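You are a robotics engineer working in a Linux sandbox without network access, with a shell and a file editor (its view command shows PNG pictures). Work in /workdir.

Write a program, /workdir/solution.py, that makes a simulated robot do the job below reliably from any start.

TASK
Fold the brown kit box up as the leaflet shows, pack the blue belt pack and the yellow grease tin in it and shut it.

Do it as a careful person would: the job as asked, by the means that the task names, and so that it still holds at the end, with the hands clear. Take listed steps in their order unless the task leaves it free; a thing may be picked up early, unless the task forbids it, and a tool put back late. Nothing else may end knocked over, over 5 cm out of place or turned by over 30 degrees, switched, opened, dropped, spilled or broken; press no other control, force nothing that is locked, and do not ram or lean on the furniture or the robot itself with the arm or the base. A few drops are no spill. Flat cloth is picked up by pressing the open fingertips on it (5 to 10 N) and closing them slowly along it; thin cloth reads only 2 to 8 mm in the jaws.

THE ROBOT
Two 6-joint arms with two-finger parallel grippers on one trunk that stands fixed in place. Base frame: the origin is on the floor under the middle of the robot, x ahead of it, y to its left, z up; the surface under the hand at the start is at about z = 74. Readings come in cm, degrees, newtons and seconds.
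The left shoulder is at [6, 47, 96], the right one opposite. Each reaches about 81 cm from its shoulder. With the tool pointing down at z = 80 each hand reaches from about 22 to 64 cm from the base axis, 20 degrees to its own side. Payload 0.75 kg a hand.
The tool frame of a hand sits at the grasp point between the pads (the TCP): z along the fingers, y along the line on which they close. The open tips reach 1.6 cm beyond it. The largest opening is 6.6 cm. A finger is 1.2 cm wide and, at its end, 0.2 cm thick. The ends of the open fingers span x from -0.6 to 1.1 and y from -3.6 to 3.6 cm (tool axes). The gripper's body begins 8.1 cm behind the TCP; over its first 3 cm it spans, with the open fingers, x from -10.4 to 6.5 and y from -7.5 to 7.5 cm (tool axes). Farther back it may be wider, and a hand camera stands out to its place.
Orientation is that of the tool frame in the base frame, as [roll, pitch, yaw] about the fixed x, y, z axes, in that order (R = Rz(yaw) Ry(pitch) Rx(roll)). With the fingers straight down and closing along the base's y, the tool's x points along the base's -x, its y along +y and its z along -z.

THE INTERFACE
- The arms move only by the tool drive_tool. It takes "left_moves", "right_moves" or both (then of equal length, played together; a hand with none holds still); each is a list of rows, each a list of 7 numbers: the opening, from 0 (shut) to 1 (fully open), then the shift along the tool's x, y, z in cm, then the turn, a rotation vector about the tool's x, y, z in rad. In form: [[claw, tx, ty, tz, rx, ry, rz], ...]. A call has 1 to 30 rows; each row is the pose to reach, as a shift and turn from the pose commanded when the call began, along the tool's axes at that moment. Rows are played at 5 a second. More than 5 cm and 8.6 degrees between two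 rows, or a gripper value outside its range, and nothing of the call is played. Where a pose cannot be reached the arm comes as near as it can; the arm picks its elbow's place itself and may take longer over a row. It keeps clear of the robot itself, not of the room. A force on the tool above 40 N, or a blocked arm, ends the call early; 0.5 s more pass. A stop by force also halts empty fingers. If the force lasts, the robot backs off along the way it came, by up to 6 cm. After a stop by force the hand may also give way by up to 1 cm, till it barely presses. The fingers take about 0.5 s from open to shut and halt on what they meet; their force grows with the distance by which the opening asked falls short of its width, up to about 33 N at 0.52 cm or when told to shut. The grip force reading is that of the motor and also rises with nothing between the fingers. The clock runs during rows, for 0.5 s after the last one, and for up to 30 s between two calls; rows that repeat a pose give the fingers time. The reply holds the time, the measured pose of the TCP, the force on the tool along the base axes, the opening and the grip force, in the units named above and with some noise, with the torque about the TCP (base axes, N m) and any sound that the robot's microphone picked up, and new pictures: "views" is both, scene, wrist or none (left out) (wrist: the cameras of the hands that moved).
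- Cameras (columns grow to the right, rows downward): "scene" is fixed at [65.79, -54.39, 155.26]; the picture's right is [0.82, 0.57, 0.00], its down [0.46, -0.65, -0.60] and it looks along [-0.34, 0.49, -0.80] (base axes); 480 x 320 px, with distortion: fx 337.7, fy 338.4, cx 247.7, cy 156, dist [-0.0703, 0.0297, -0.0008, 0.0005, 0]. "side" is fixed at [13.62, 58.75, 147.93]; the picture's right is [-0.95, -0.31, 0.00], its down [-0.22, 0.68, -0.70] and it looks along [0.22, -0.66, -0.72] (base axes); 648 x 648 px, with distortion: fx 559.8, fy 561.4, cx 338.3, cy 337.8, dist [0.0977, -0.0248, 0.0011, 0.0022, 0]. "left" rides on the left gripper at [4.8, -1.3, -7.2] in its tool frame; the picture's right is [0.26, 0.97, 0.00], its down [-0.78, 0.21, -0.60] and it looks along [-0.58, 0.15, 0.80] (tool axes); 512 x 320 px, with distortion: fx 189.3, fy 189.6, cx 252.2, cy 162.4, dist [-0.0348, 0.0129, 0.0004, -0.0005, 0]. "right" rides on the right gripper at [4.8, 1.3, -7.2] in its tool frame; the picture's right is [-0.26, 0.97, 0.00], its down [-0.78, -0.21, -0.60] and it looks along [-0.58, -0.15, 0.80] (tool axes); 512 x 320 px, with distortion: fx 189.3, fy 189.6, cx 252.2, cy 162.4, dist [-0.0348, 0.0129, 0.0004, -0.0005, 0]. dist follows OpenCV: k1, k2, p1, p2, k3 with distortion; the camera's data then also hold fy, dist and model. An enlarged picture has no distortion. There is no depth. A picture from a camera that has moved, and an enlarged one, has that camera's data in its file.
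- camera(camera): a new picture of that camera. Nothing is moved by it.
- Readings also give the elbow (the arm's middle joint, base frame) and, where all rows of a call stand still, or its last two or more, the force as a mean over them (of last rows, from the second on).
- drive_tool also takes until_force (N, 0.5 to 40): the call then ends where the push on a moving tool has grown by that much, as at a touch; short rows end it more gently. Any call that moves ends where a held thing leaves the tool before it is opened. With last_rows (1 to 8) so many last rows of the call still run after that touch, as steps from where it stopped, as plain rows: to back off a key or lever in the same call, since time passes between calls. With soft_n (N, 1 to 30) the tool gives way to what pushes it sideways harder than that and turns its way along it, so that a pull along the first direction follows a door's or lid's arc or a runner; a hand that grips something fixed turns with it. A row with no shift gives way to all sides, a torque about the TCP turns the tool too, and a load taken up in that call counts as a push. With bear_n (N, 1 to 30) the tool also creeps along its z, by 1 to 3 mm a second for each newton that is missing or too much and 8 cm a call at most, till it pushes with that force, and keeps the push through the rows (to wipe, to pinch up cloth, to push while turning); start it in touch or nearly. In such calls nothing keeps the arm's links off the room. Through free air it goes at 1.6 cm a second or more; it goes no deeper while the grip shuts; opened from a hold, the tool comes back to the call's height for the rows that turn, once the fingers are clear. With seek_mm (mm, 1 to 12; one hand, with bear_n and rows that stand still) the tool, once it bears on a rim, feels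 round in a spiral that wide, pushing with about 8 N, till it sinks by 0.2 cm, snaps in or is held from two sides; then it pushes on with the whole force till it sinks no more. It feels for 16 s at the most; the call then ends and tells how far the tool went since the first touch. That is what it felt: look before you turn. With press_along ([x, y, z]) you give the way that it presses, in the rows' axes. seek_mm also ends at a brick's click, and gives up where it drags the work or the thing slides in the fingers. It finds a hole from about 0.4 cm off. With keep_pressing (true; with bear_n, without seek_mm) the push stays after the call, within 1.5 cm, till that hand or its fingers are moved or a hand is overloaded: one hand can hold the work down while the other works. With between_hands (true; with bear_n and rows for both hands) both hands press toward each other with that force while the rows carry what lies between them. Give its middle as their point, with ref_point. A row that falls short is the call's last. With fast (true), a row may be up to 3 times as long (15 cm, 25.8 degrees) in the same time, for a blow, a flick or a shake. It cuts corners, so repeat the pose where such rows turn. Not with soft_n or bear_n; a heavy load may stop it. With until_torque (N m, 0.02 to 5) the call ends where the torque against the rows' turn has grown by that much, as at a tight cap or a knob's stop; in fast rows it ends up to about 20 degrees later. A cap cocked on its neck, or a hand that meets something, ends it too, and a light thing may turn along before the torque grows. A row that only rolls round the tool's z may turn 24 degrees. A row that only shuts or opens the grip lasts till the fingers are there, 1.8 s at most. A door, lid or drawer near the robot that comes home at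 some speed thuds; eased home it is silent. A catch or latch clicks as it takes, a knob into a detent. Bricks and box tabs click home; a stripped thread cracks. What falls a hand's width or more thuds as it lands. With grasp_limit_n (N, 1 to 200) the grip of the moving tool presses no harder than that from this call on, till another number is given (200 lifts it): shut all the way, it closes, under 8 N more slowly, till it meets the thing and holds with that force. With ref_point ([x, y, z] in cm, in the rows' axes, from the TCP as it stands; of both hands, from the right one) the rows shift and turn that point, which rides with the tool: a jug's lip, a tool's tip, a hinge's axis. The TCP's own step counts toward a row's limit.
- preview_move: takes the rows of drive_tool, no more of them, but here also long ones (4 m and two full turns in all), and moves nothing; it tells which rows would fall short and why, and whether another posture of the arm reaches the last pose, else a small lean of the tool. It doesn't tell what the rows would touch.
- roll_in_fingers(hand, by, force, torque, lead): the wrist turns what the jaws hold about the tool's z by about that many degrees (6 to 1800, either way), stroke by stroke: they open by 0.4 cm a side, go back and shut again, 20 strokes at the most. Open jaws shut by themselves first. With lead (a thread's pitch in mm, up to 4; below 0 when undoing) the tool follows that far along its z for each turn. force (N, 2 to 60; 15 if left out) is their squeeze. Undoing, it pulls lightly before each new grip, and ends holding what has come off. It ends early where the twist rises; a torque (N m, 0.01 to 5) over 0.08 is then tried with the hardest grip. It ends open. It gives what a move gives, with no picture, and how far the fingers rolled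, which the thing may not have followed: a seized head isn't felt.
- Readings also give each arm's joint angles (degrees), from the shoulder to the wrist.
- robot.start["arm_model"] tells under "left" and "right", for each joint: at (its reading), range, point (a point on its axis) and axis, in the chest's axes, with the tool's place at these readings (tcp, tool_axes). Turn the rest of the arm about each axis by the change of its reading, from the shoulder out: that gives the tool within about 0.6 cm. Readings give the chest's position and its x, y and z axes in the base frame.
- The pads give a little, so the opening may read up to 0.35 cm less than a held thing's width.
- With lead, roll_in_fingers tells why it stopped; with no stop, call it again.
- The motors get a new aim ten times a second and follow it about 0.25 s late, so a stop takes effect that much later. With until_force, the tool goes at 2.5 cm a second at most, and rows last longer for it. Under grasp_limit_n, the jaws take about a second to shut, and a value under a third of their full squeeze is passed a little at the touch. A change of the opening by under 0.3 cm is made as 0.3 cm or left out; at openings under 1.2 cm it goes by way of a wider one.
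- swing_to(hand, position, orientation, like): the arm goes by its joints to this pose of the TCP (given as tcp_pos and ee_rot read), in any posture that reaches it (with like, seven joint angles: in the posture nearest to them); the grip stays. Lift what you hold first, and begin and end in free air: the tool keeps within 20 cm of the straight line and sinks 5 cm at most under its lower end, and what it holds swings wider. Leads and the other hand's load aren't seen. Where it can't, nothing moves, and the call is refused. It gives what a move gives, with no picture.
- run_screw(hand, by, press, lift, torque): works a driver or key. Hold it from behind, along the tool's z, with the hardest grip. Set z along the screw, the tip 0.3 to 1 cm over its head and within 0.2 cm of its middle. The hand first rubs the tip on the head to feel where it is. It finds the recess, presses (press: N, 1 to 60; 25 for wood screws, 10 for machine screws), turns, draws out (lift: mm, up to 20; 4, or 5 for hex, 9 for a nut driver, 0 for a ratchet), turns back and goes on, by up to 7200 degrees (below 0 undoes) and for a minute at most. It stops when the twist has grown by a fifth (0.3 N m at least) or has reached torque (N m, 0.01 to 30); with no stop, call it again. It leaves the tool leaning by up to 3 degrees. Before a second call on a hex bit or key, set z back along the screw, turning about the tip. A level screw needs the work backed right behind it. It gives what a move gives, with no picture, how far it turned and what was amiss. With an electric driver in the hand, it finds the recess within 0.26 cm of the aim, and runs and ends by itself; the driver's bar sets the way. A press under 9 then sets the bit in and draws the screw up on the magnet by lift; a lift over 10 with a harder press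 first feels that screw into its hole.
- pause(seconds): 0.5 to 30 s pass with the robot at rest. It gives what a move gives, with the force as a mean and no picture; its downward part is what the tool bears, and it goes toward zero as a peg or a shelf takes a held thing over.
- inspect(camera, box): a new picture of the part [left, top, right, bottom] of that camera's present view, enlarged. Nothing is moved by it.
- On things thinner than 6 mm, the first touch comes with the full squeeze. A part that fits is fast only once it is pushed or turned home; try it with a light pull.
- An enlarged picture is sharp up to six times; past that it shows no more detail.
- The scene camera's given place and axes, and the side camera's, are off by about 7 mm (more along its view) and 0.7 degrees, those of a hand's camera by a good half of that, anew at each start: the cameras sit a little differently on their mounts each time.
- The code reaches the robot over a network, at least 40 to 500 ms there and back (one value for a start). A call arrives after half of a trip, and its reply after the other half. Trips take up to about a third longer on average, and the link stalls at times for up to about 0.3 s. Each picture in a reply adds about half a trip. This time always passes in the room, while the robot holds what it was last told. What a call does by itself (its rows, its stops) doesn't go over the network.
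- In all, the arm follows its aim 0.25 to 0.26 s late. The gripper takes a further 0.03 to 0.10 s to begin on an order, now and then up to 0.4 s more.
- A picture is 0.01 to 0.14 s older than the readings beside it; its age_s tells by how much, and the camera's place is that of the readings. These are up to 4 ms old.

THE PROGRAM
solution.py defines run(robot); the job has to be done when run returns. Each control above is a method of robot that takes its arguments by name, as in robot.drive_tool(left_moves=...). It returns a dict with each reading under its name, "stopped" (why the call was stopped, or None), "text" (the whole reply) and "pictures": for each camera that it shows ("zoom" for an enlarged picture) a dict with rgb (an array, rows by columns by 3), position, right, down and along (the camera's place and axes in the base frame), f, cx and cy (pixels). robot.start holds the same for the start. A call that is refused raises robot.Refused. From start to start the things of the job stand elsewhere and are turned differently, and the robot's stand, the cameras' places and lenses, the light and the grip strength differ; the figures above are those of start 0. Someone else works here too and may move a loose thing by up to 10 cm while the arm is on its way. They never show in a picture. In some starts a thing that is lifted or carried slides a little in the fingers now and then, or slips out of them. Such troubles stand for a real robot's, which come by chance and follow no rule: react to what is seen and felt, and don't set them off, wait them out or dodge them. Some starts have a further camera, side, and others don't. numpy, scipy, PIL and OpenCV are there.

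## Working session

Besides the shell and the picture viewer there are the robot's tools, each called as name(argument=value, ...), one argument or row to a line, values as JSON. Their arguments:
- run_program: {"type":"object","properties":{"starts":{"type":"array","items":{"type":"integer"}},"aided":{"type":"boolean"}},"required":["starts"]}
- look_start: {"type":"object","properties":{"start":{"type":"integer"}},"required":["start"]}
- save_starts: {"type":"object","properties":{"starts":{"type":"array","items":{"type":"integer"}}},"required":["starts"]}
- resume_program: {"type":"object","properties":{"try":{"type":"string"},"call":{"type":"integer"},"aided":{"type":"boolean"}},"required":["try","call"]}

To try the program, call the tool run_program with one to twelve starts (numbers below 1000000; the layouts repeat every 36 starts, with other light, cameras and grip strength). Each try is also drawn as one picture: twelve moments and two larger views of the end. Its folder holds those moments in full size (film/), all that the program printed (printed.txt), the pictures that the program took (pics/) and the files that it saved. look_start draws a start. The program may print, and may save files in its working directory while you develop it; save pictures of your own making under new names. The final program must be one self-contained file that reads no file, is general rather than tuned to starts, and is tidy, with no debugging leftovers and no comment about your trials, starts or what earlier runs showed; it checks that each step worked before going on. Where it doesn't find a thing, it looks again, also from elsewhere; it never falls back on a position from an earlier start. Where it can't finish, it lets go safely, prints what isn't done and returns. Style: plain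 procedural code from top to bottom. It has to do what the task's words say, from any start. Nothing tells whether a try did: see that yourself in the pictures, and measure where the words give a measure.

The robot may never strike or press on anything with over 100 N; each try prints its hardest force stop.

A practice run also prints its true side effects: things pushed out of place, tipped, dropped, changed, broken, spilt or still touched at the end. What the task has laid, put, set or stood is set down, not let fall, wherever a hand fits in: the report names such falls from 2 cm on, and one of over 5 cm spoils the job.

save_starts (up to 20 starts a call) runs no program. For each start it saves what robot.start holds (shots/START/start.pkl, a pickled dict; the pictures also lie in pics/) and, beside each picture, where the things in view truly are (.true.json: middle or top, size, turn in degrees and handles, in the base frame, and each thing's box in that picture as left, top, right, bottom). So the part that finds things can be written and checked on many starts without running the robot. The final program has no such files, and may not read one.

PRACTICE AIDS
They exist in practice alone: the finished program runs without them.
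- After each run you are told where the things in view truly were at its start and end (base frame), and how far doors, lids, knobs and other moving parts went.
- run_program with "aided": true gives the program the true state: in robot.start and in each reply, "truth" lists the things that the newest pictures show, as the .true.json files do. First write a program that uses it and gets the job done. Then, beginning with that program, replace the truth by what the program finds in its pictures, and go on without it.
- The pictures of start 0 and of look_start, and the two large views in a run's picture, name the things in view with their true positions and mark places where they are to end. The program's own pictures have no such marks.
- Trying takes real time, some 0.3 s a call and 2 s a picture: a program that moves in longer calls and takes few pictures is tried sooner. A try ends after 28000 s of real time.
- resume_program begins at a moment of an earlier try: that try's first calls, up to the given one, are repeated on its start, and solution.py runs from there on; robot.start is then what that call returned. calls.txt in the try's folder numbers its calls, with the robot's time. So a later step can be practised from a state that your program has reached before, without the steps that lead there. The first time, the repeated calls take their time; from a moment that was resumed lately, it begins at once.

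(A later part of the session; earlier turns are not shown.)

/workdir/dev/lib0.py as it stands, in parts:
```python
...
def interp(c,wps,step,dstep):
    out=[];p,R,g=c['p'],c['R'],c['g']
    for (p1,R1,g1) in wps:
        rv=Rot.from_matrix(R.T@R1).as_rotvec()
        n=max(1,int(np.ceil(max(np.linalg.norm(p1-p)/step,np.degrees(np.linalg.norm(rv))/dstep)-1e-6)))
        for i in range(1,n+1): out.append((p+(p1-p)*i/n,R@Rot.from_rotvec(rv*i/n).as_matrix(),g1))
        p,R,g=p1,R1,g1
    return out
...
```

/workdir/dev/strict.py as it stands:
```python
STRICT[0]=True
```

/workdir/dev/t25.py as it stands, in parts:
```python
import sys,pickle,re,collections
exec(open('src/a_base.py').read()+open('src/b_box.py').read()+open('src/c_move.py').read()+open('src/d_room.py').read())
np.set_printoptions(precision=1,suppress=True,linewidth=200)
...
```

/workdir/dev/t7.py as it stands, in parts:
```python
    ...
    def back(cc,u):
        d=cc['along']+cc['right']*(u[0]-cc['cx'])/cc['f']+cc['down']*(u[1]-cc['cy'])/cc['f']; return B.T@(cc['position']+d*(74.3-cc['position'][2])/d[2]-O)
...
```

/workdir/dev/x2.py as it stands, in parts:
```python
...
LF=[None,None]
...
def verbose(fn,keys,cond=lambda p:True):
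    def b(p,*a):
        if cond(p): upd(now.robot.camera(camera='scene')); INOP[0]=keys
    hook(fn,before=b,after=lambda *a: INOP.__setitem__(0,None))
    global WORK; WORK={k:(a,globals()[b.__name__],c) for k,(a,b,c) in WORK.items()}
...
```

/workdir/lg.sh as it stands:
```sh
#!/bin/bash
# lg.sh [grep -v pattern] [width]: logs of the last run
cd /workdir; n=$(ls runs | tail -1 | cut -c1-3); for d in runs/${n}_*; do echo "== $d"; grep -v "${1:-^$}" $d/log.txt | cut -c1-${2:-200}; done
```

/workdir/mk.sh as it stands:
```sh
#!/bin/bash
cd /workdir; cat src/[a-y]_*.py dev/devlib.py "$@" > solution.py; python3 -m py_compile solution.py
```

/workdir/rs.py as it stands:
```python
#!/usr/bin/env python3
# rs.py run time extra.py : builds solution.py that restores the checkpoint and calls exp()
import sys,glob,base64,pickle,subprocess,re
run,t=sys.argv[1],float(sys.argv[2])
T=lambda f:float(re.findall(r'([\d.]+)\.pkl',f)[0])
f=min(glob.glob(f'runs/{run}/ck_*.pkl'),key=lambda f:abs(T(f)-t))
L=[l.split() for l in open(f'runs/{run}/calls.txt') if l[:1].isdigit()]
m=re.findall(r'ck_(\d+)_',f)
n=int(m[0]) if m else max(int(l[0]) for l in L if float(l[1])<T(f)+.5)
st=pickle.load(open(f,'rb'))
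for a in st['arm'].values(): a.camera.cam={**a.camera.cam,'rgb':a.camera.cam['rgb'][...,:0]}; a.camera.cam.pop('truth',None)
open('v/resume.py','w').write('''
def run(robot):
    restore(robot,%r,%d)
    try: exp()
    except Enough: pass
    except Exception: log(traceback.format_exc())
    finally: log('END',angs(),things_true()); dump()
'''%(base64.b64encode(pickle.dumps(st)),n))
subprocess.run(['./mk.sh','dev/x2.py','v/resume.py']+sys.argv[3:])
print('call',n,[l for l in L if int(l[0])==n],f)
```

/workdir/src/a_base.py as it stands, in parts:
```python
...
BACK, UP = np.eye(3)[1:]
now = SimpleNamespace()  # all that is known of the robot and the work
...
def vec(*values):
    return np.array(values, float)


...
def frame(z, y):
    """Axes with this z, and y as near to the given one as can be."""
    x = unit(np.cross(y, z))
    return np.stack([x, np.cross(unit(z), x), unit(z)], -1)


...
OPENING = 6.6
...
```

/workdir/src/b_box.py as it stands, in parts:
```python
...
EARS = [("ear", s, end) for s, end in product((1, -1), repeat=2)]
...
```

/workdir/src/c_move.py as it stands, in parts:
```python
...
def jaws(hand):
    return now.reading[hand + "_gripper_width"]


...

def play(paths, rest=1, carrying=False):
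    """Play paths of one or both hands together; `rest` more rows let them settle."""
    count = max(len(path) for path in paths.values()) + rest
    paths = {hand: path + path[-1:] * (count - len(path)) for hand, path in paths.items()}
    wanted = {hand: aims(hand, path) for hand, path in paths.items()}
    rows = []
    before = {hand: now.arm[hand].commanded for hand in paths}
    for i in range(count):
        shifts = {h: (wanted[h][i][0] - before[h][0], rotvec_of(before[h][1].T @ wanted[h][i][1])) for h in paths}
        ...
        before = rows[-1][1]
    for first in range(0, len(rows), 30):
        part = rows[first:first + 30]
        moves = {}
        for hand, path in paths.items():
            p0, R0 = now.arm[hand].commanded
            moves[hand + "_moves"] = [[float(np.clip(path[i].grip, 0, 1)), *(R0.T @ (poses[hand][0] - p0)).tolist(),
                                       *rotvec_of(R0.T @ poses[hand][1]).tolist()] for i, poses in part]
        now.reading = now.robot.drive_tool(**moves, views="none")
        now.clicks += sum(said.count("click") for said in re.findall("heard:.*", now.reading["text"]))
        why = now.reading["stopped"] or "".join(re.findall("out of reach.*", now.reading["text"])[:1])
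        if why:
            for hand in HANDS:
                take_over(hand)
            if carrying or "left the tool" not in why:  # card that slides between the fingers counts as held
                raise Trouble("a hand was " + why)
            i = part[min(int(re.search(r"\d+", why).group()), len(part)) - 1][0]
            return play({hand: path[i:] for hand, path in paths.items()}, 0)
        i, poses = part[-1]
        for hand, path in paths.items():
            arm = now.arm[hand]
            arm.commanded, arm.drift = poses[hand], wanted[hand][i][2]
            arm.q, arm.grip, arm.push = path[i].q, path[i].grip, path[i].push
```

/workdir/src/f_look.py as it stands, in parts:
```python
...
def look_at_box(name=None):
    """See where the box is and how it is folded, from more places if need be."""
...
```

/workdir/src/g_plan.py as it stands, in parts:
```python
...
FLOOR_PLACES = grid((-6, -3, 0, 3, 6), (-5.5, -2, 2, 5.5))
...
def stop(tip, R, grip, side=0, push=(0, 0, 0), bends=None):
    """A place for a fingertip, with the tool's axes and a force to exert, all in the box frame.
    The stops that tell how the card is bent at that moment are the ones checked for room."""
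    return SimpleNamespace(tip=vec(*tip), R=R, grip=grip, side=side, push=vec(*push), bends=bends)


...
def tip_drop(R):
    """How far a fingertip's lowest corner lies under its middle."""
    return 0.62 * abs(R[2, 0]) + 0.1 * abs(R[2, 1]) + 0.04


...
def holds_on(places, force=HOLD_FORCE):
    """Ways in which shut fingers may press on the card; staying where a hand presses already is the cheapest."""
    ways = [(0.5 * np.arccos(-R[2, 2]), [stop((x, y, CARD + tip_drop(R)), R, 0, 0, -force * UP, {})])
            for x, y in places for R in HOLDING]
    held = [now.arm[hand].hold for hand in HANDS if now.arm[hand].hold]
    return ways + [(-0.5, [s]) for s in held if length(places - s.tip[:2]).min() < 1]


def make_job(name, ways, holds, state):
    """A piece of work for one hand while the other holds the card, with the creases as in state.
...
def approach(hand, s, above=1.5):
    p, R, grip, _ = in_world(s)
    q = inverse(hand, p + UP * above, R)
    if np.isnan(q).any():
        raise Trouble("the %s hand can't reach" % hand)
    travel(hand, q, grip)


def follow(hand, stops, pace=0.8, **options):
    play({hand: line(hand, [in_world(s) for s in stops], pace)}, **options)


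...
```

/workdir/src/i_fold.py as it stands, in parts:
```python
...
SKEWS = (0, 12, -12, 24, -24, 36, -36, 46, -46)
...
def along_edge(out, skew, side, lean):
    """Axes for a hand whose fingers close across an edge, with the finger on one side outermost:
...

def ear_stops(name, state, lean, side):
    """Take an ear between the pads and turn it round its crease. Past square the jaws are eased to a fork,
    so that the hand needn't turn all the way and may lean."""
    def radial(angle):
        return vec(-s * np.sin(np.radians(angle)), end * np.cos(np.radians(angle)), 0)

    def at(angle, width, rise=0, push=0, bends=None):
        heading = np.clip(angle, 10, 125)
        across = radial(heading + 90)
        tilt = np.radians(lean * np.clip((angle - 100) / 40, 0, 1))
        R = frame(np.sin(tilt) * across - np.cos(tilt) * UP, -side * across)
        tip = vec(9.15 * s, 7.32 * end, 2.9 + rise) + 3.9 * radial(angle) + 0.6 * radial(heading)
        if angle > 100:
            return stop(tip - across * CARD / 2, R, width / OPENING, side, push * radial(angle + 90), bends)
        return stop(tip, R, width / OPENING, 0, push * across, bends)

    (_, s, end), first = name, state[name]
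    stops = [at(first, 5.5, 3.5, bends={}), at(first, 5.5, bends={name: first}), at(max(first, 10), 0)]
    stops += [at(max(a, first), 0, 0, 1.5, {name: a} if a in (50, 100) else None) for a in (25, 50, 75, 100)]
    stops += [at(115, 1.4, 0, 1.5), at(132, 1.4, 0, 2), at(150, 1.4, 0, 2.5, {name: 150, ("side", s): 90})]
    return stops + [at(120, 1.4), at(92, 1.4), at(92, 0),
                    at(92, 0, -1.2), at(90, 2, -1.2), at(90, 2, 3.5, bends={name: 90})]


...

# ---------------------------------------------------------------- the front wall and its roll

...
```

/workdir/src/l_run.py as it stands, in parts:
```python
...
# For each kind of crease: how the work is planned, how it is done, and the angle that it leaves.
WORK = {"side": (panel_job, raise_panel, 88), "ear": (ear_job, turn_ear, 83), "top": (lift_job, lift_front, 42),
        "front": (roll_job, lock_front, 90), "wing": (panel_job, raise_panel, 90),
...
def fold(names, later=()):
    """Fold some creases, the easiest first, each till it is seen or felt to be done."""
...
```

```bash
cd /workdir; python3 - <<'E'
import re
p='src/i_fold.py'; t=open(p).read()
a=t.index('def ear_stops'); b=t.index('# ---------------------------------------------------------------- the front wall')
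t=t[:a]+'''def ear_stops(name, first, skew, side):
    """The inner finger pushes an ear round its crease while the outer one passes outside the side wall;
    then the jaws shut and fold the ear back against that wall, since card springs back."""
    def radial(angle):
        return vec(-s * np.sin(np.radians(angle)), end * np.cos(np.radians(angle)), 0)

    def at(angle, rise=0, push=0, bends=None):
        tip = root + 3.8 * radial(angle) - 0.9 * radial(angle + 90) + UP * rise
        width = max(0, np.interp(angle, (110, 135), (11.2, 9.5)) - s * tip[0])
        return stop(tip, R, width / OPENING, -side, push * radial(angle + 90), bends)

    _, s, end = name
    R = along_edge(vec(s, 0, 0), skew, side, 0)
    root = vec(9.45 * s, 7.32 * end, 2.7 + tip_drop(R)) + R[:, 2] * (0, 1, 0)
    stops = [at(first - 25, 3.7, bends={}), at(first - 25, bends={name: first})]
    stops += [at(a, 0, np.interp(a, (0, 130), (0.5, 3)), {name: a, ("side", s): 90} if k in (2, 5) else None)
              for k, a in enumerate(np.linspace(first, 150, 8))]
    squeeze = stop(root + (-s, -3.5 * end, 0), R, 0, bends={name: 160, ("side", s): 90})
    return stops + [squeeze, at(135), at(110), at(80), at(80, 3.7, bends={name: 90})]


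def ear_job(name, state):
    ways = [(abs(skew) / 70, ear_stops(name, state[name], skew, side)) for skew, side in product(SKEWS[:7], (1, -1))]
    return make_job(name, ways, holds_on(FLOOR_PLACES), state)


def turn_ear(plan):
    """Turn an ear in; unless the jaws feel it beside the side wall, see where it is."""
    hand, name, stops = plan.hand, plan.job.name, plan.stops
    approach(hand, stops[0], 0.1)
    follow(hand, stops[:10], 0.7, rest=0)
    follow(hand, stops[10:11], rest=6, squeeze=12)
    felt = 0.9 < jaws(hand) < 2.8
    follow(hand, stops[11:], 0.7, rest=0)
    now.angles[name] = 90 if felt else 50
    look_at_box(None if felt else name)


'''+t[b:]
open(p,'w').write(t)
p='src/c_move.py'; t=open(p).read()
t=t.replace('def play(paths, rest=1, carrying=False):','def play(paths, rest=1, carrying=False, squeeze=200):')
t=t.replace('drive_tool(**moves, views="none")','drive_tool(**moves, grasp_limit_n=squeeze, views="none")')
t=t.replace('return play({hand: path[i:] for hand, path in paths.items()}, 0)','return play({hand: path[i:] for hand, path in paths.items()}, 0, carrying, squeeze)')
open(p,'w').write(t)
p='src/l_run.py'; t=open(p).read()
t=t.replace('(ear_job, turn_ear, 83)','(ear_job, turn_ear, 90)')
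open(p,'w').write(t)
E
cat > dev/y5.py <<'E'
def exp():
    verbose('turn_ear','LS RS LF RF LB RB')
    fold(EARS,['top','front'])
E
ls runs/064_start32/ck_* | head -12; grep -n "DONE s" runs/064_start32/log.txt
```

```text
runs/064_start32/ck_116_259.pkl
runs/064_start32/ck_125_290.pkl
runs/064_start32/ck_133_311.pkl
runs/064_start32/ck_143_340.pkl
runs/064_start32/ck_156_384.pkl
runs/064_start32/ck_167_412.pkl
runs/064_start32/ck_173_426.pkl
runs/064_start32/ck_181_452.pkl
runs/064_start32/ck_188_474.pkl
runs/064_start32/ck_199_507.pkl
runs/064_start32/ck_206_524.pkl
runs/064_start32/ck_220_555.pkl
4:  169 DONE s+ RS=91/91 RF=-38/-37 RB=-38/-39 (35,1,16) e(0.3,-0.1,-1.1)
9:  259 DONE s- LS=95/96 LF=-44/-44 LB=-44/-44 (39,5,24) e(0.3,-0.2,-0.8)
```

```bash
cd /workdir; ./rs.py 064_start32 259 dev/y5.py
```

```text
call 116 [['116', '259.1', 's', 'camera']] runs/064_start32/ck_116_259.pkl
```

resume_program(
  try="064_start32",
  call=116,
  aided=true,
)

```text
start 32: the program ran to its end; ended at 964 s after 326 calls; force stops 1, the hardest at 40 N; side effects: kit box left back ear is still touched; picture: runs/065_start32/film.png
truly, at the start (base frame, cm): brown kit box middle [34.8, 1.3, 74.1], turned 15.0 degrees; blue belt pack middle [35.4, -36.8, 75.0], turned 112.0 degrees; brown kit box inside top [34.8, 1.4, 74.3], turned 15.0 degrees; yellow grease tin middle [40.2, -22.2, 75.0], turned 121.0 degrees; brown kit box left side middle [23.4, -1.7, 74.1], turned to 0.0 degrees (shut 90.0, open 0.0); brown kit box left back ear middle [20.8, 8.2, 74.1], turned to 0.0 degrees (shut 90.0, open 0.0); brown kit box back wall middle [32.2, 11.3, 74.1], turned to -0.0 degrees (shut 90.0, open 0.0); brown kit box inner wall middle [39.0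, -14.4, 74.1], turned to -0.0 degrees (shut 90.0, open 0.0); brown kit box left front ear middle [26.1, -11.7, 74.1], turned to -0.0 degrees (shut 90.0, open 0.0); brown kit box front wall middle [37.5, -8.7, 74.1], turned to -0.0 degrees (shut 90.0, open 0.0); brown kit box wall top middle [38.3, -11.6, 74.1], turned to -0.0 degrees (shut 90.0, open 0.0); brown kit box right side middle [46.3, 4.3, 74.1], turned to 0.0 degrees (shut 90.0, open 0.0); brown kit box left lid wing middle [19.3, 18.3, 74.1], turned to 0.0 degrees (shut 90.0, open 0.0); brown kit box lid middle [29.7, 20.7, 74.1], turned to 0.0 degrees (shut 90.0, open 0.0); brown kit box right back ear middle [43.6, 14.2, 74.1], turned to 0.0 degrees (shut 90.0, open 0.0); brown kit box right front ear middle [48.9, -5.6, 74.1], turned to -0.0 degrees (shut 90.0, open 0.0)
truly, at the end (base frame, cm): brown kit box middle [39.4, 1.1, 74.4], turned -14.0 degrees; blue belt pack middle [35.4, -36.8, 75.0], turned 112.0 degrees; brown kit box inside top [39.5, 1.2, 74.5], turned -14.0 degrees; yellow grease tin middle [40.2, -22.2, 75.0], turned 121.0 degrees; brown kit box left back ear middle [34.9, 12.7, 76.5], turned to 9.9 degrees (shut 90.0, open 0.0); brown kit box front wall middle [36.9, -8.9, 74.1], turned to 1.6 degrees (shut 90.0, open 0.0); brown kit box left front ear middle [29.1, -6.9, 76.6], turned to -14.3 degrees (shut 90.0, open 0.0); brown kit box left side middle [32.1, 2.8, 76.5], turned to 127.0 degrees (shut 90.0, open 0.0); brown kit box wall top middle [36.2, -11.8, 74.2], turned to 0.5 degrees (shut 90.0, open 0.0); brown kit box back wall middle [41.9, 11.1, 74.4], turned to -6.1 degrees (shut 90.0, open 0.0); brown kit box inner wall middle [35.5, -14.7, 74.2], turned to 0.6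 degrees (shut 90.0, open 0.0); brown kit box left lid wing middle [33.9, 23.5, 74.2], turned to 0.4 degrees (shut 90.0, open 0.0); brown kit box right side middle [48.3, -1.2, 77.0], turned to 90.1 degrees (shut 90.0, open 0.0); brown kit box lid middle [44.3, 20.6, 74.1], turned to 4.6 degrees (shut 90.0, open 0.0); brown kit box right front ear middle [47.6, -11.0, 76.7], turned to -36.9 degrees (shut 90.0, open 0.0); brown kit box right back ear middle [50.9, 8.7, 77.3], turned to -4.0 degrees (shut 90.0, open 0.0)
truly, parts that move: brown kit box left side turns from 90 (shut) to 0 (open) degrees: 0 at the start, 0 to 161.5 on the way, 127 at the end; brown kit box left back ear turns from 90 (shut) to 0 (open) degrees: 0 at the start, -78.9 to 12 on the way, 9.9 at the end; brown kit box back wall turns from 90 (shut) to 0 (open) degrees: -0 at the start, -9.5 to 9.2 on the way, -6.1 at the end; brown kit box inner wall turns from 90 (shut) to 0 (open) degrees: -0 at the start, -0.1 to 10.8 on the way, 0.6 at the end; brown kit box left front ear turns from 90 (shut) to 0 (open) degrees: -0 at the start, -78.9 to 7.7 on the way, -14.3 at the end; brown kit box front wall turns from 90 (shut) to 0 (open) degrees: -0 at the start, -5.1 to 12.4 on the way, 1.6 at the end; brown kit box wall top turns from 90 (shut) to 0 (open) degrees: -0 at the start, -0 to 12.3 on the way, 0.5 at the end; brown kit box right side turns from 90 (shut) to 0 (open) degrees: 0 at the start, 0 to 160.4 on the way, 90.1 at the end
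solution.py:1211: RuntimeWarning: invalid value encountered in scalar subtract
  works = rate(hand, job.work, pose, things, best.cost - base)
Trying again, since there is no room to work on the ear
Trying again, since a hand was out of reach, approached as far as the arm can: row 13 (row 13: joint 6 at its end (1 is at the shoulder); short by 0.5 cm and 3.0 degrees)
Trying again, since a hand was out of reach, approached as far as the arm can: row 10 (row 10: joint 6 at its end (1 is at the shoulder); short by 0.4 cm and 2.0 degrees)
Trying again, since a hand was stopped in row 2 (left hand): the force on the tool passed its limit at 40 N (the readings are from after the stop); the commanded pose is now the measured one
```

```bash
cd /workdir; ./lg.sh | cut -c1-130 | head -60
```

```text
== runs/065_start32
  259 PLAN e-- r 0.2 (-13.3,-7.9) (0,-0) -1 hold (3,5.5) (-0.4,-0.3)
  265      r [-13.32  -7.87   6.44] off [ 0.06 -0.06 -0.02] w 0.0 LS=95 RS=90 LF=-44 RF=-38 LB=-44 RB=-38
  266      r [-13.32  -7.87   2.74] off [-0.06  0.01 -0.03] w 0.0 LS=95 RS=90 LF=-44 RF=-38 LB=-44 RB=-38
  268      r [-12.72  -9.46   2.74] off [0.14 0.2  0.01] w 0.0 LS=95 RS=90 LF=-38 RF=-38 LB=-44 RB=-38
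  269      r [-11.35 -10.73   2.74] off [-0.12  0.28 -0.03] w 0.0 LS=95 RS=90 LF=-18 RF=-38 LB=-44 RB=-38
  270      r [ -9.56 -11.22   2.74] off [-0.02  0.26 -0.06] w 1.7 LS=102 RS=90 RF=-38 LB=-44 RB=-38
  271      r [ -7.73 -10.83   2.74] off [-0.28  0.07 -0.15] w 3.5 LS=121 RS=90 LF=4 RF=-38 LB=-44 RB=-38
  272      r [-6.3  -9.63  2.74] off [-0.36  0.    0.  ] w 4.8 LS=136 RS=90 RF=-38 LB=-44 RB=-38
  273      r [-5.59 -7.9   2.74] off [-0.33  0.01  0.23] w 5.5 LS=138 RS=90 LF=-5 RF=-38 LB=-44 RB=-38
  275      r [-5.76 -6.05  2.74] off [-0.37  0.43  0.03] w 4.6 LS=138 RS=90 LF=-14 RF=-38 LB=-44 RB=-38
  276      r [-6.77 -4.48  2.74] off [-0.55  0.32 -0.06] w 2.7 LS=124 RS=90 LF=-14 RF=-38 LB=-44 RB=-38
  278      r [-8.45 -3.82  2.74] off [-0.04  0.12  0.05] w 0.0 LS=107 RS=90 LF=-14 RF=-38 LB=-44 RB=-38
  279      r [-6.13 -5.27  2.74] off [-0.39  0.88  0.18] w 3.4 LS=133 RS=90 LF=-14 RF=-38 LB=-44 RB=-38
  281      r [-5.57 -6.87  2.74] off [-0.17  0.73  0.32] w 5.6 LS=138 RS=90 LF=-17 RF=-38 LB=-44 RB=-38
  282      r [-5.86 -8.87  2.74] off [-0.2   0.7   0.33] w 5.3 LS=134 RS=90 RF=-38 LB=-44 RB=-38
  284      r [-5.86 -8.87  6.44] off [-0.07  0.19 -0.03] w 5.3 LS=96 RS=90 LF=-11 RF=-38 LB=-44 RB=-38
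  289 FAILED e-- LS=96/97 RS=90/92 LF=-11/-10 RF=-38/-38 LB=-44/-44 RB=-38/-38 (40,5,27) e(0.2,-0.2,-0.5)
  289 PLAN e-- r 0.7 (-12.4,-9.9) (0,-0) 1 hold (3,5.5) (-0.4,-0.3)
  303      r [-12.36  -9.92   6.44] off [0.12 0.03 0.13] w 0.0 LS=96 RS=90 LF=-11 RF=-38 LB=-44 RB=-38
  305      r [-12.36  -9.92   2.74] off [ 0.05 -0.03  0.11] w 0.0 LS=96 RS=90 LF=-11 RF=-38 LB=-44 RB=-38
  306      r [-10.99 -10.91   2.74] off [ 0.05  0.   -0.04] w 0.2 LS=95 RS=90 LF=-11 RF=-38 LB=-44 RB=-38
  307      r [ -9.47 -11.23   2.74] off [-0.17  0.14  0.06] w 1.7 LS=99 RS=90 LF=2 RF=-38 LB=-44 RB=-38
  308      r [ -7.96 -10.93   2.74] off [-0.14 -0.06 -0.01] w 3.3 LS=114 RS=90 LF=7 RF=-38 LB=-44 RB=-38
  310      r [ -6.67 -10.07   2.74] off [-0.23 -0.17  0.14] w 4.5 LS=130 RS=90 LF=8 RF=-38 LB=-44 RB=-38
  311      r [-5.83 -8.77  2.74] off [-0.15 -1.34  0.01] w 5.2 LS=131 RS=90 LF=7 RF=-38 LB=-44 RB=-38
  312      r [-5.55 -7.25  2.74] off [ 0.11 -2.69 -0.01] w 5.5 LS=132 RS=90 LF=7 RF=-38 LB=-44 RB=-38
  314      r [-5.88 -5.74  2.74] off [ 0.6  -3.63 -0.06] w 4.0 LS=132 RS=90 LF=7 RF=-38 LB=-44 RB=-38
  315      r [-6.77 -4.48  2.74] off [ 1.2  -4.4  -0.05] w 2.6 LS=132 RS=90 LF=7 RF=-38 LB=-44 RB=-38
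  317      r [-8.45 -3.82  2.74] off [ 1.41 -3.5   0.03] w 0.0 LS=129 RS=90 LF=6 RF=-38 LB=-44 RB=-38
  318      r [-6.13 -5.27  2.74] off [ 0.21 -1.79 -0.01] w 3.3 LS=131 RS=89 LF=7 RF=-38 LB=-44 RB=-38
  320      r [-5.57 -6.87  2.74] off [ 0.06 -0.33  0.08] w 5.6 LS=127 RS=89 LF=6 RF=-38 LB=-44 RB=-38
  321      r [-5.86 -8.87  2.74] off [-0.3   0.97  0.29] w 5.3 LS=116 RS=89 LF=6 RF=-38 LB=-44 RB=-38
  323      r [-5.86 -8.87  6.44] off [-0.46  0.2  -1.1 ] w 5.3 LS=109 RS=90 LF=-2 RF=-38 LB=-44 RB=-38
  326   read_box failed 1 right e-- share 0.08 6 [60.    1.53]
  338   read_box failed 2 right e-- share 0.33 18 [48.  0.]
  357   read_box failed 3 left e-- share 0.59 88 [24.   16.95]
  364   read_box failed 4 left e-- share 0.21 25 [108.    -0.17]
  371   read_box failed 5 left e-- share 0.70 83 [48.  0.]
  379   read_box failed 6 left e-- share 0.49 71 [36.   12.87]
  386   read_box failed 7 left e-- share 0.18 22 [100.    -0.39]
  392 FAILED e-- LS=95/105 RS=93/92 LF=-14/48 LB=-43/-33 FW=3/0 BW=9/0 (45,8,65) e(-0.2,-1.4,-3.6)
  392 SLIDE to (36,4,0)
  424   drag (45,10,69) e(0.4,-0.6,-0.8)
  424 SLIDE to (36,4,0)
  458   drag (45,11,71) e(0.9,0.3,0.3)
  458 SLIDE to (36,4,0)
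  494   drag (43,9,77) e(0.5,-0.5,-0.8)
  494 PRINT Trying again, since there is no room to work on the ear
  502 SLIDE to (36,4,0)
  537 PRINT Trying again, since a hand was out of reach, approached as far as the arm can: row 13 (row 13: joint 6 at its end (1 i
  555 SLIDE to (36,4,0)
  590 PRINT Trying again, since a hand was out of reach, approached as far as the arm can: row 10 (row 10: joint 6 at its end (1 i
  605 SLIDE to (36,4,0)
  645   drag (38,5,23) e(0.2,-0.2,-1.9)
  672   drag (36,4,3) e(0.4,-0.4,-0.5)
  672 PLAN e++ l 0.9 (13.3,8) (0,-0.2) 1 hold (0,-5.5) (0.2,0.1)
  694      l [13.26  7.95  6.57] off [ 0.04 -0.25  0.24] w 0.0 LS=84 RS=89 LF=-15 RF=-37 LB=-37 RB=-38
  696      l [13.26  7.95  2.87] off [-0.06 -0.13  0.07] w 0.0 LS=84 RS=89 LF=-15 RF=-37 LB=-37 RB=-38
  697      l [12.55  9.48  2.87] off [-0.1  -0.03 -0.01] w 0.0 LS=84 RS=89 LF=-15 RF=-37 LB=-37 RB=-28
```

```bash
cd /workdir; python3 - <<'E'
import re
p='src/i_fold.py'; t=open(p).read()
a=t.index('def ear_stops'); b=t.index('# ---------------------------------------------------------------- the front wall')
t=t[:a]+'''def ear_stops(name, first, side):
    """Take an ear between the pads and turn it round its crease. As card springs back, the hand then comes down
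    astride the ear and the side wall, and squeezes the one against the other."""
    def radial(angle):
        return vec(-s * np.sin(np.radians(angle)), end * np.cos(np.radians(angle)), 0)

    def pinch(angle, width, rise=0, push=0, bends=None):
        heading = np.clip(angle, 10, 105)
        across = radial(heading + 90)
        tip = root + 3.9 * radial(angle) + 0.6 * radial(heading) + UP * rise
        return stop(tip, frame(-UP, -side * across), width / OPENING, 0, push * across, bends)

    def astride(angle, rise=0, push=0, bends=None):
        tip = root + 3.8 * radial(angle) - 0.9 * radial(angle + 90) + (0.3 * s, 0, rise)
        width = np.interp(angle, (100, 120, 135), (11, 9.7, 9.4)) - s * tip[0]
        return stop(tip, square, width / OPENING, -side, push * radial(angle + 90), bends)

    _, s, end = name
    root, square = vec(9.15 * s, 7.32 * end, 2.9), frame(-UP, vec(side * s, 0, 0))
    stops = [pinch(first, 5.5, 3.5, bends={}), pinch(first, 5.5, bends={name: first}), pinch(max(first, 10), 0)]
    stops += [pinch(max(a, first), 0, 0, 1.5, {name: a} if a in (50, 115) else None) for a in (25, 50, 75, 100, 115)]
    stops += [pinch(90, 0), pinch(68, 0), pinch(68, 2), pinch(68, 2, 3.5), astride(40, 3.5), astride(40)]
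    stops += [astride(a, 0, (a - 60) / 20) for a in (70, 90, 105, 120, 135, 150)]
    squeeze = stop(root + (-0.7 * s, -3.5 * end, 0), square, 0, bends={name: 160, ("side", s): 90})
    return stops + [squeeze, astride(135), astride(110), astride(80), astride(80, 3.5, bends={name: 90})]


def ear_job(name, state):
    return make_job(name, [(0, ear_stops(name, state[name], side)) for side in (1, -1)], holds_on(FLOOR_PLACES), state)


def turn_ear(plan):
    """Turn an ear in; unless the pads feel it both at first and at last, see where it is."""
    hand, name, stops = plan.hand, plan.job.name, plan.stops
    approach(hand, stops[0], 0.1)
    follow(hand, stops[:3], rest=3)
    felt = jaws(hand) > 0.08
    if felt:
        follow(hand, stops[3:20], rest=0)
        follow(hand, stops[20:21], rest=6, squeeze=20)
        felt = 0.9 < jaws(hand) < 2.8
        follow(hand, stops[21:], rest=0)
    else:
        follow(hand, stops[1::-1], rest=0)
    now.angles[name] = 90 if felt else 50
    look_at_box(None if felt else name)


'''+t[b:]
open(p,'w').write(t)
E
./rs.py 064_start32 259 dev/y5.py dev/strict.py
```

```text
call 116 [['116', '259.1', 's', 'camera']] runs/064_start32/ck_116_259.pkl
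```

resume_program(
  try="064_start32",
  call=116,
  aided=true,
)

```text
start 32: the program ran to its end; ended at 260 s after 2 calls; force stops 0; side effects: kit box is still touched; picture: runs/066_start32/film.png
truly, at the start (base frame, cm): brown kit box middle [34.8, 1.3, 74.1], turned 15.0 degrees; blue belt pack middle [35.4, -36.8, 75.0], turned 112.0 degrees; brown kit box inside top [34.8, 1.4, 74.3], turned 15.0 degrees; yellow grease tin middle [40.2, -22.2, 75.0], turned 121.0 degrees; brown kit box left side middle [23.4, -1.7, 74.1], turned to 0.0 degrees (shut 90.0, open 0.0); brown kit box left back ear middle [20.8, 8.2, 74.1], turned to 0.0 degrees (shut 90.0, open 0.0); brown kit box back wall middle [32.2, 11.3, 74.1], turned to -0.0 degrees (shut 90.0, open 0.0); brown kit box inner wall middle [39.0, -14.4, 74.1], turned to -0.0 degrees (shut 90.0, open 0.0); brown kit box left front ear middle [26.1, -11.7, 74.1], turned to -0.0 degrees (shut 90.0, open 0.0); brown kit box front wall middle [37.5, -8.7, 74.1], turned to -0.0 degrees (shut 90.0, open 0.0); brown kit box wall top middle [38.3, -11.6, 74.1], turned to -0.0 degrees (shut 90.0, open 0.0); brown kit box right side middle [46.3, 4.3, 74.1], turned to 0.0 degrees (shut 90.0, open 0.0); brown kit box left lid wing middle [19.3, 18.3, 74.1], turned to 0.0 degrees (shut 90.0, open 0.0); brown kit box lid middle [29.7, 20.7, 74.1], turned to 0.0 degrees (shut 90.0, open 0.0); brown kit box right back ear middle [43.6, 14.2, 74.1], turned to 0.0 degrees (shut 90.0, open 0.0); brown kit box right front ear middle [48.9, -5.6, 74.1], turned to -0.0 degrees (shut 90.0, open 0.0)
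truly, at the end (base frame, cm): brown kit box middle [38.9, 4.8, 74.1], turned 25.0 degrees; blue belt pack middle [35.4, -36.8, 75.0], turned 112.0 degrees; brown kit box inside top [38.8, 4.9, 74.3], turned 25.0 degrees; yellow grease tin middle [40.2, -22.2, 75.0], turned 121.0 degrees; brown kit box back wall middle [34.5, 14.1, 74.2], turned to 0.3 degrees (shut 90.0, open 0.0); brown kit box right back ear middle [44.7, 18.2, 76.8], turned to -37.8 degrees (shut 90.0, open 0.0); brown kit box right side middle [47.2, 8.7, 76.8], turned to 89.6 degrees (shut 90.0, open 0.0); brown kit box left side middle [30.9, 1.0, 76.8], turned to 95.4 degrees (shut 90.0, open 0.0); brown kit box left front ear middle [33.0, -8.4, 77.0], turned to -44.2 degrees (shut 90.0, open 0.0); brown kit box lid middle [30.3, 23.0, 74.2], turned to -0.4 degrees (shut 90.0, open 0.0); brown kit box left back ear middle [25.0, 8.6, 77.0], turned to -44.2 degrees (shut 90.0, open 0.0); brown kit box right lid wing middle [39.9, 27.8, 74.2], turned to 0.1 degrees (shut 90.0, open 0.0); brown kit box front wall middle [43.3, -4.6, 74.2], turned to 0.5 degrees (shut 90.0, open 0.0); brown kit box right front ear middle [52.9, 0.7, 76.8], turned to -37.8 degrees (shut 90.0, open 0.0); brown kit box wall top middle [44.6, -7.3, 74.2], turned to 0.3 degrees (shut 90.0, open 0.0); brown kit box inner wall middle [45.8, -9.9, 74.3], turned to -0.1 degrees (shut 90.0, open 0.0)
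truly, parts that move: brown kit box left side turns from 90 (shut) to 0 (open) degrees: 0 at the start, 0 to 95.4 on the way, 95.4 at the end; brown kit box left back ear turns from 90 (shut) to 0 (open) degrees: 0 at the start, -44.2 to 0 on the way, -44.2 at the end; brown kit box back wall turns from 90 (shut) to 0 (open) degrees: -0 at the start, -0 to 0.3 on the way, 0.3 at the end; brown kit box inner wall turns from 90 (shut) to 0 (open) degrees: -0 at the start, -0.1 to -0 on the way, -0.1 at the end; brown kit box left front ear turns from 90 (shut) to 0 (open) degrees: -0 at the start, -44.2 to -0 on the way, -44.2 at the end; brown kit box front wall turns from 90 (shut) to 0 (open) degrees: -0 at the start, -0 to 0.5 on the way, 0.5 at the end; brown kit box wall top turns from 90 (shut) to 0 (open) degrees: -0 at the start, -0 to 0.3 on the way, 0.3 at the end; brown kit box right side turns from 90 (shut) to 0 (open) degrees: 0 at the start, 0 to 89.6 on the way, 89.6 at the end
Trying again, since there is no room to work on the ear
```

```bash
cd /workdir; sed -n 1,27p runs/066*/log.txt | cut -c1-120; grep -v '      [lr] \[' runs/066*/log.txt | cut -c1-150; grep '8.45' runs/066*/log.txt | cut -c1-130
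```

```text
  259 PRINT Trying again, since there is no room to work on the ear
  259 END LS=95 RS=90 LF=-44 RF=-38 LB=-44 RB=-38 [([35.4, -36.8, 75.0], 112.0, 0), ([40.2, -22.2, 75.0], 121.0, 0)]
  259 PRINT Trying again, since there is no room to work on the ear
  259 END LS=95 RS=90 LF=-44 RF=-38 LB=-44 RB=-38 [([35.4, -36.8, 75.0], 112.0, 0), ([40.2, -22.2, 75.0], 121.0, 0)]
```

```bash
cd /workdir; sed -i 's/pinch(68, 2, 3.5), astride(40, 3.5), astride(40)\]/pinch(68, 2, 3.5, bends={name: 68}),\n              astride(40, 3.5), astride(40)]/' src/i_fold.py; ./rs.py 064_start32 259 dev/y5.py dev/strict.py
```

```text
call 116 [['116', '259.1', 's', 'camera']] runs/064_start32/ck_116_259.pkl
```

resume_program(
  try="064_start32",
  call=116,
  aided=true,
)

```text
start 32: the program ran to its end; ended at 397 s after 74 calls; force stops 0; side effects: kit box is still touched; picture: runs/067_start32/film.png
truly, at the start (base frame, cm): brown kit box middle [34.8, 1.3, 74.1], turned 15.0 degrees; blue belt pack middle [35.4, -36.8, 75.0], turned 112.0 degrees; brown kit box inside top [34.8, 1.4, 74.3], turned 15.0 degrees; yellow grease tin middle [40.2, -22.2, 75.0], turned 121.0 degrees; brown kit box left side middle [23.4, -1.7, 74.1], turned to 0.0 degrees (shut 90.0, open 0.0); brown kit box left back ear middle [20.8, 8.2, 74.1], turned to 0.0 degrees (shut 90.0, open 0.0); brown kit box back wall middle [32.2, 11.3, 74.1], turned to -0.0 degrees (shut 90.0, open 0.0); brown kit box inner wall middle [39.0, -14.4, 74.1], turned to -0.0 degrees (shut 90.0, open 0.0); brown kit box left front ear middle [26.1, -11.7, 74.1], turned to -0.0 degrees (shut 90.0, open 0.0); brown kit box front wall middle [37.5, -8.7, 74.1], turned to -0.0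 degrees (shut 90.0, open 0.0); brown kit box wall top middle [38.3, -11.6, 74.1], turned to -0.0 degrees (shut 90.0, open 0.0); brown kit box right side middle [46.3, 4.3, 74.1], turned to 0.0 degrees (shut 90.0, open 0.0); brown kit box left lid wing middle [19.3, 18.3, 74.1], turned to 0.0 degrees (shut 90.0, open 0.0); brown kit box lid middle [29.7, 20.7, 74.1], turned to 0.0 degrees (shut 90.0, open 0.0); brown kit box right back ear middle [43.6, 14.2, 74.1], turned to 0.0 degrees (shut 90.0, open 0.0); brown kit box right front ear middle [48.9, -5.6, 74.1], turned to -0.0 degrees (shut 90.0, open 0.0)
truly, at the end (base frame, cm): brown kit box middle [38.9, 5.2, 74.1], turned 26.0 degrees; blue belt pack middle [35.4, -36.8, 75.0], turned 112.0 degrees; brown kit box inside top [38.8, 5.3, 74.3], turned 26.0 degrees; yellow grease tin middle [40.2, -22.2, 75.0], turned 121.0 degrees; brown kit box left front ear middle [36.3, -4.0, 76.9], turned to 93.4 degrees (shut 90.0, open 0.0); brown kit box front wall middle [43.4, -4.1, 74.2], turned to 0.3 degrees (shut 90.0, open 0.0); brown kit box left side middle [30.5, 1.1, 76.8], turned to 87.1 degrees (shut 90.0, open 0.0); brown kit box right side middle [47.3, 9.3, 76.8], turned to 85.6 degrees (shut 90.0, open 0.0); brown kit box wall top middle [44.7, -6.8, 74.2], turned to 0.2 degrees (shut 90.0, open 0.0); brown kit box right back ear middle [41.5, 14.4, 77.0], turned to 93.3 degrees (shut 90.0, open 0.0); brown kit box back wall middle [34.3, 14.5, 74.1], turned to 0.0 degrees (shut 90.0, open 0.0); brown kit box inner wall middle [46.0, -9.4, 74.2], turned to -0.1 degrees (shut 90.0, open 0.0); brown kit box right front ear middle [53.1, 1.4, 76.7], turned to -37.6 degrees (shut 90.0, open 0.0); brown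 kit box left back ear middle [24.6, 8.7, 76.7], turned to -44.1 degrees (shut 90.0, open 0.0); brown kit box left lid wing middle [20.3, 18.9, 74.2], turned to 0.2 degrees (shut 90.0, open 0.0); brown kit box lid middle [30.1, 23.3, 74.2], turned to -0.0 degrees (shut 90.0, open 0.0)
truly, parts that move: brown kit box left side turns from 90 (shut) to 0 (open) degrees: 0 at the start, 0 to 95.4 on the way, 87.1 at the end; brown kit box left back ear turns from 90 (shut) to 0 (open) degrees: 0 at the start, -44.2 to 0 on the way, -44.1 at the end; brown kit box back wall turns from 90 (shut) to 0 (open) degrees: -0 at the start, -0 to 0.3 on the way, 0 at the end; brown kit box inner wall turns from 90 (shut) to 0 (open) degrees: -0 at the start, -0.1 to -0 on the way, -0.1 at the end; brown kit box left front ear turns from 90 (shut) to 0 (open) degrees: -0 at the start, -44.2 to 172 on the way, 93.4 at the end; brown kit box front wall turns from 90 (shut) to 0 (open) degrees: -0 at the start, -0 to 0.5 on the way, 0.3 at the end; brown kit box wall top turns from 90 (shut) to 0 (open) degrees: -0 at the start, -0 to 0.3 on the way, 0.2 at the end; brown kit box right side turns from 90 (shut) to 0 (open) degrees: 0 at the start, 0 to 92.2 on the way, 85.6 at the end
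```

```bash
cd /workdir; sed -n 1,27p runs/067*/log.txt | cut -c1-100; grep -v '      [lr] \[' runs/067*/log.txt | cut -c1-150; grep '8.45' runs/067*/log.txt | cut -c1-130
```

```text
  259 PLAN e-- r 0.4 (-11.7,-10.7) (-0,-0) 0 hold (3,5.5) (-0.4,-0.3)
  269      r [-11.73 -10.74   6.4 ] off [0.09 0.06 0.03] w 5.5 LS=95 RS=90 LF=-44 RF=-38 LB=-44 RB=-
  270      r [-11.73 -10.74   2.9 ] off [ 0.12 -0.01  0.02] w 5.5 LS=95 RS=90 LF=-44 RF=-38 LB=-44 R
  273      r [ -8.37 -11.75   2.9 ] off [-0.4   0.59 -0.18] w 0.2 LS=91 RS=90 LF=12 RF=-38 LB=-44 RB
  274      r [ -7.25 -11.4    2.9 ] off [-0.49  0.55 -0.19] w 0.2 LS=91 RS=90 LF=27 RF=-38 LB=-44 RB
  276      r [ -5.7  -10.21   2.9 ] off [-0.57  0.36 -0.23] w 0.2 LS=91 RS=90 LF=51 RF=-38 LB=-44 RB
  278      r [-4.8  -8.48  2.9 ] off [-0.62  0.16 -0.28] w 0.2 LS=91 RS=90 LF=76 RF=-38 LB=-44 RB=-3
  280      r [-4.72 -6.54  2.9 ] off [-0.59 -0.07 -0.29] w 0.2 LS=91 RS=90 LF=101 RF=-38 LB=-44 RB=-
  282      r [-5.04 -5.52  2.9 ] off [-0.31 -0.77 -0.33] w 0.2 LS=92 RS=90 LF=106 RF=-38 LB=-44 RB=-
  283      r [-4.65 -7.32  2.9 ] off [-0.49  0.05 -0.3 ] w 0.2 LS=92 RS=90 LF=91 RF=-38 LB=-44 RB=-3
  285      r [-4.98 -9.01  2.9 ] off [-0.42  0.28 -0.26] w 0.2 LS=92 RS=90 LF=69 RF=-38 LB=-44 RB=-3
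  286      r [-4.98 -9.01  2.9 ] off [-0.18  0.04  0.03] w 2.0 LS=91 RS=90 LF=58 RF=-38 LB=-44 RB=-3
  288      r [-4.98 -9.01  6.4 ] off [-0.06  0.13 -0.01] w 2.0 LS=91 RS=90 LF=54 RF=-38 LB=-44 RB=-3
  292      r [ -7.7  -10.81   6.4 ] off [ 0.09 -0.01  0.12] w 3.2 LS=91 RS=90 LF=54 RF=-38 LB=-44 RB
  294      r [ -7.7  -10.81   2.9 ] off [-0.01 -0.04  0.02] w 3.2 LS=91 RS=90 LF=54 RF=-38 LB=-44 RB
  295      r [-6.19 -9.47  2.9 ] off [-0.05 -0.12 -0.02] w 4.8 LS=92 RS=90 LF=75 RF=-38 LB=-44 RB=-3
  296      r [-5.65 -8.22  2.9 ] off [-0.09  0.11  0.06] w 5.4 LS=91 RS=90 LF=96 RF=-38 LB=-44 RB=-3
  297      r [-5.55 -7.21  2.9 ] off [-0.26  0.2  -0.  ] w 5.1 LS=92 RS=90 LF=113 RF=-38 LB=-44 RB=-
  298      r [-5.71 -6.2   2.9 ] off [-0.36  0.43  0.05] w 4.0 LS=90 RS=90 LF=129 RF=-38 LB=-44 RB=-
  299      r [-6.13 -5.27  2.9 ] off [-0.63  0.54  0.  ] w 3.3 LS=88 RS=90 LF=144 RF=-38 LB=-44 RB=-
  300      r [-6.77 -4.48  2.9 ] off [-0.6   0.65 -0.09] w 2.6 LS=86 RS=90 LF=156 RF=-38 LB=-44 RB=-
  302      r [-8.45 -3.82  2.9 ] off [-0.26  0.1  -0.08] w 0.8 LS=94 RS=90 LF=172 RF=-38 LB=-44 RB=-
  304      r [-6.13 -5.27  2.9 ] off [-0.06  0.19  0.06] w 3.3 LS=88 RS=90 LF=136 RF=-38 LB=-44 RB=-
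  305      r [-5.57 -6.87  2.9 ] off [0.04 0.18 0.05] w 4.8 LS=87 RS=90 LF=114 RF=-38 LB=-44 RB=-38
  306      r [-5.86 -8.87  2.9 ] off [-0.03  0.11  0.08] w 5.1 LS=87 RS=90 LF=94 RF=-38 LB=-44 RB=-3
  308      r [-5.86 -8.87  6.4 ] off [-0.15  0.08 -0.1 ] w 5.1 LS=87 RS=90 LF=94 RF=-38 LB=-44 RB=-3
  311   read_box failed 0 right e-- share 0.93 124 [96.    3.49]
  259 PLAN e-- r 0.4 (-11.7,-10.7) (-0,-0) 0 hold (3,5.5) (-0.4,-0.3)
  311   read_box failed 0 right e-- share 0.93 124 [96.    3.49]
  324 DONE e-- LS=87/88 RS=90/91 LF=94/75 RF=-38/-36 LB=-44/-44 RB=-38/-37 (39,5,24) e(0.2,-0.2,-0.5)
  324 PLAN e++ l 1.3 (11.4,11) (-0,-0) 0 hold (0,-2) (0.3,0.4)
  396 FAILED e++ RS=86/87 RB=93/61 (39,5,25) e(0.3,-0.3,-1.0)
  396 END LS=87 RS=86 LF=93 RF=-38 LB=-44 RB=93 [([35.4, -36.8, 75.0], 112.0, 0), ([40.2, -22.2, 75.0], 121.0, 0)]
  302      r [-8.45 -3.82  2.9 ] off [-0.26  0.1  -0.08] w 0.8 LS=94 RS=90 LF=172 RF=-38 LB=-44 RB=-38
  387      l [8.45 3.82 2.9 ] off [0.37 0.22 0.23] w 0.8 LS=87 RS=91 LF=93 RF=-38 LB=-44 RB=172
```

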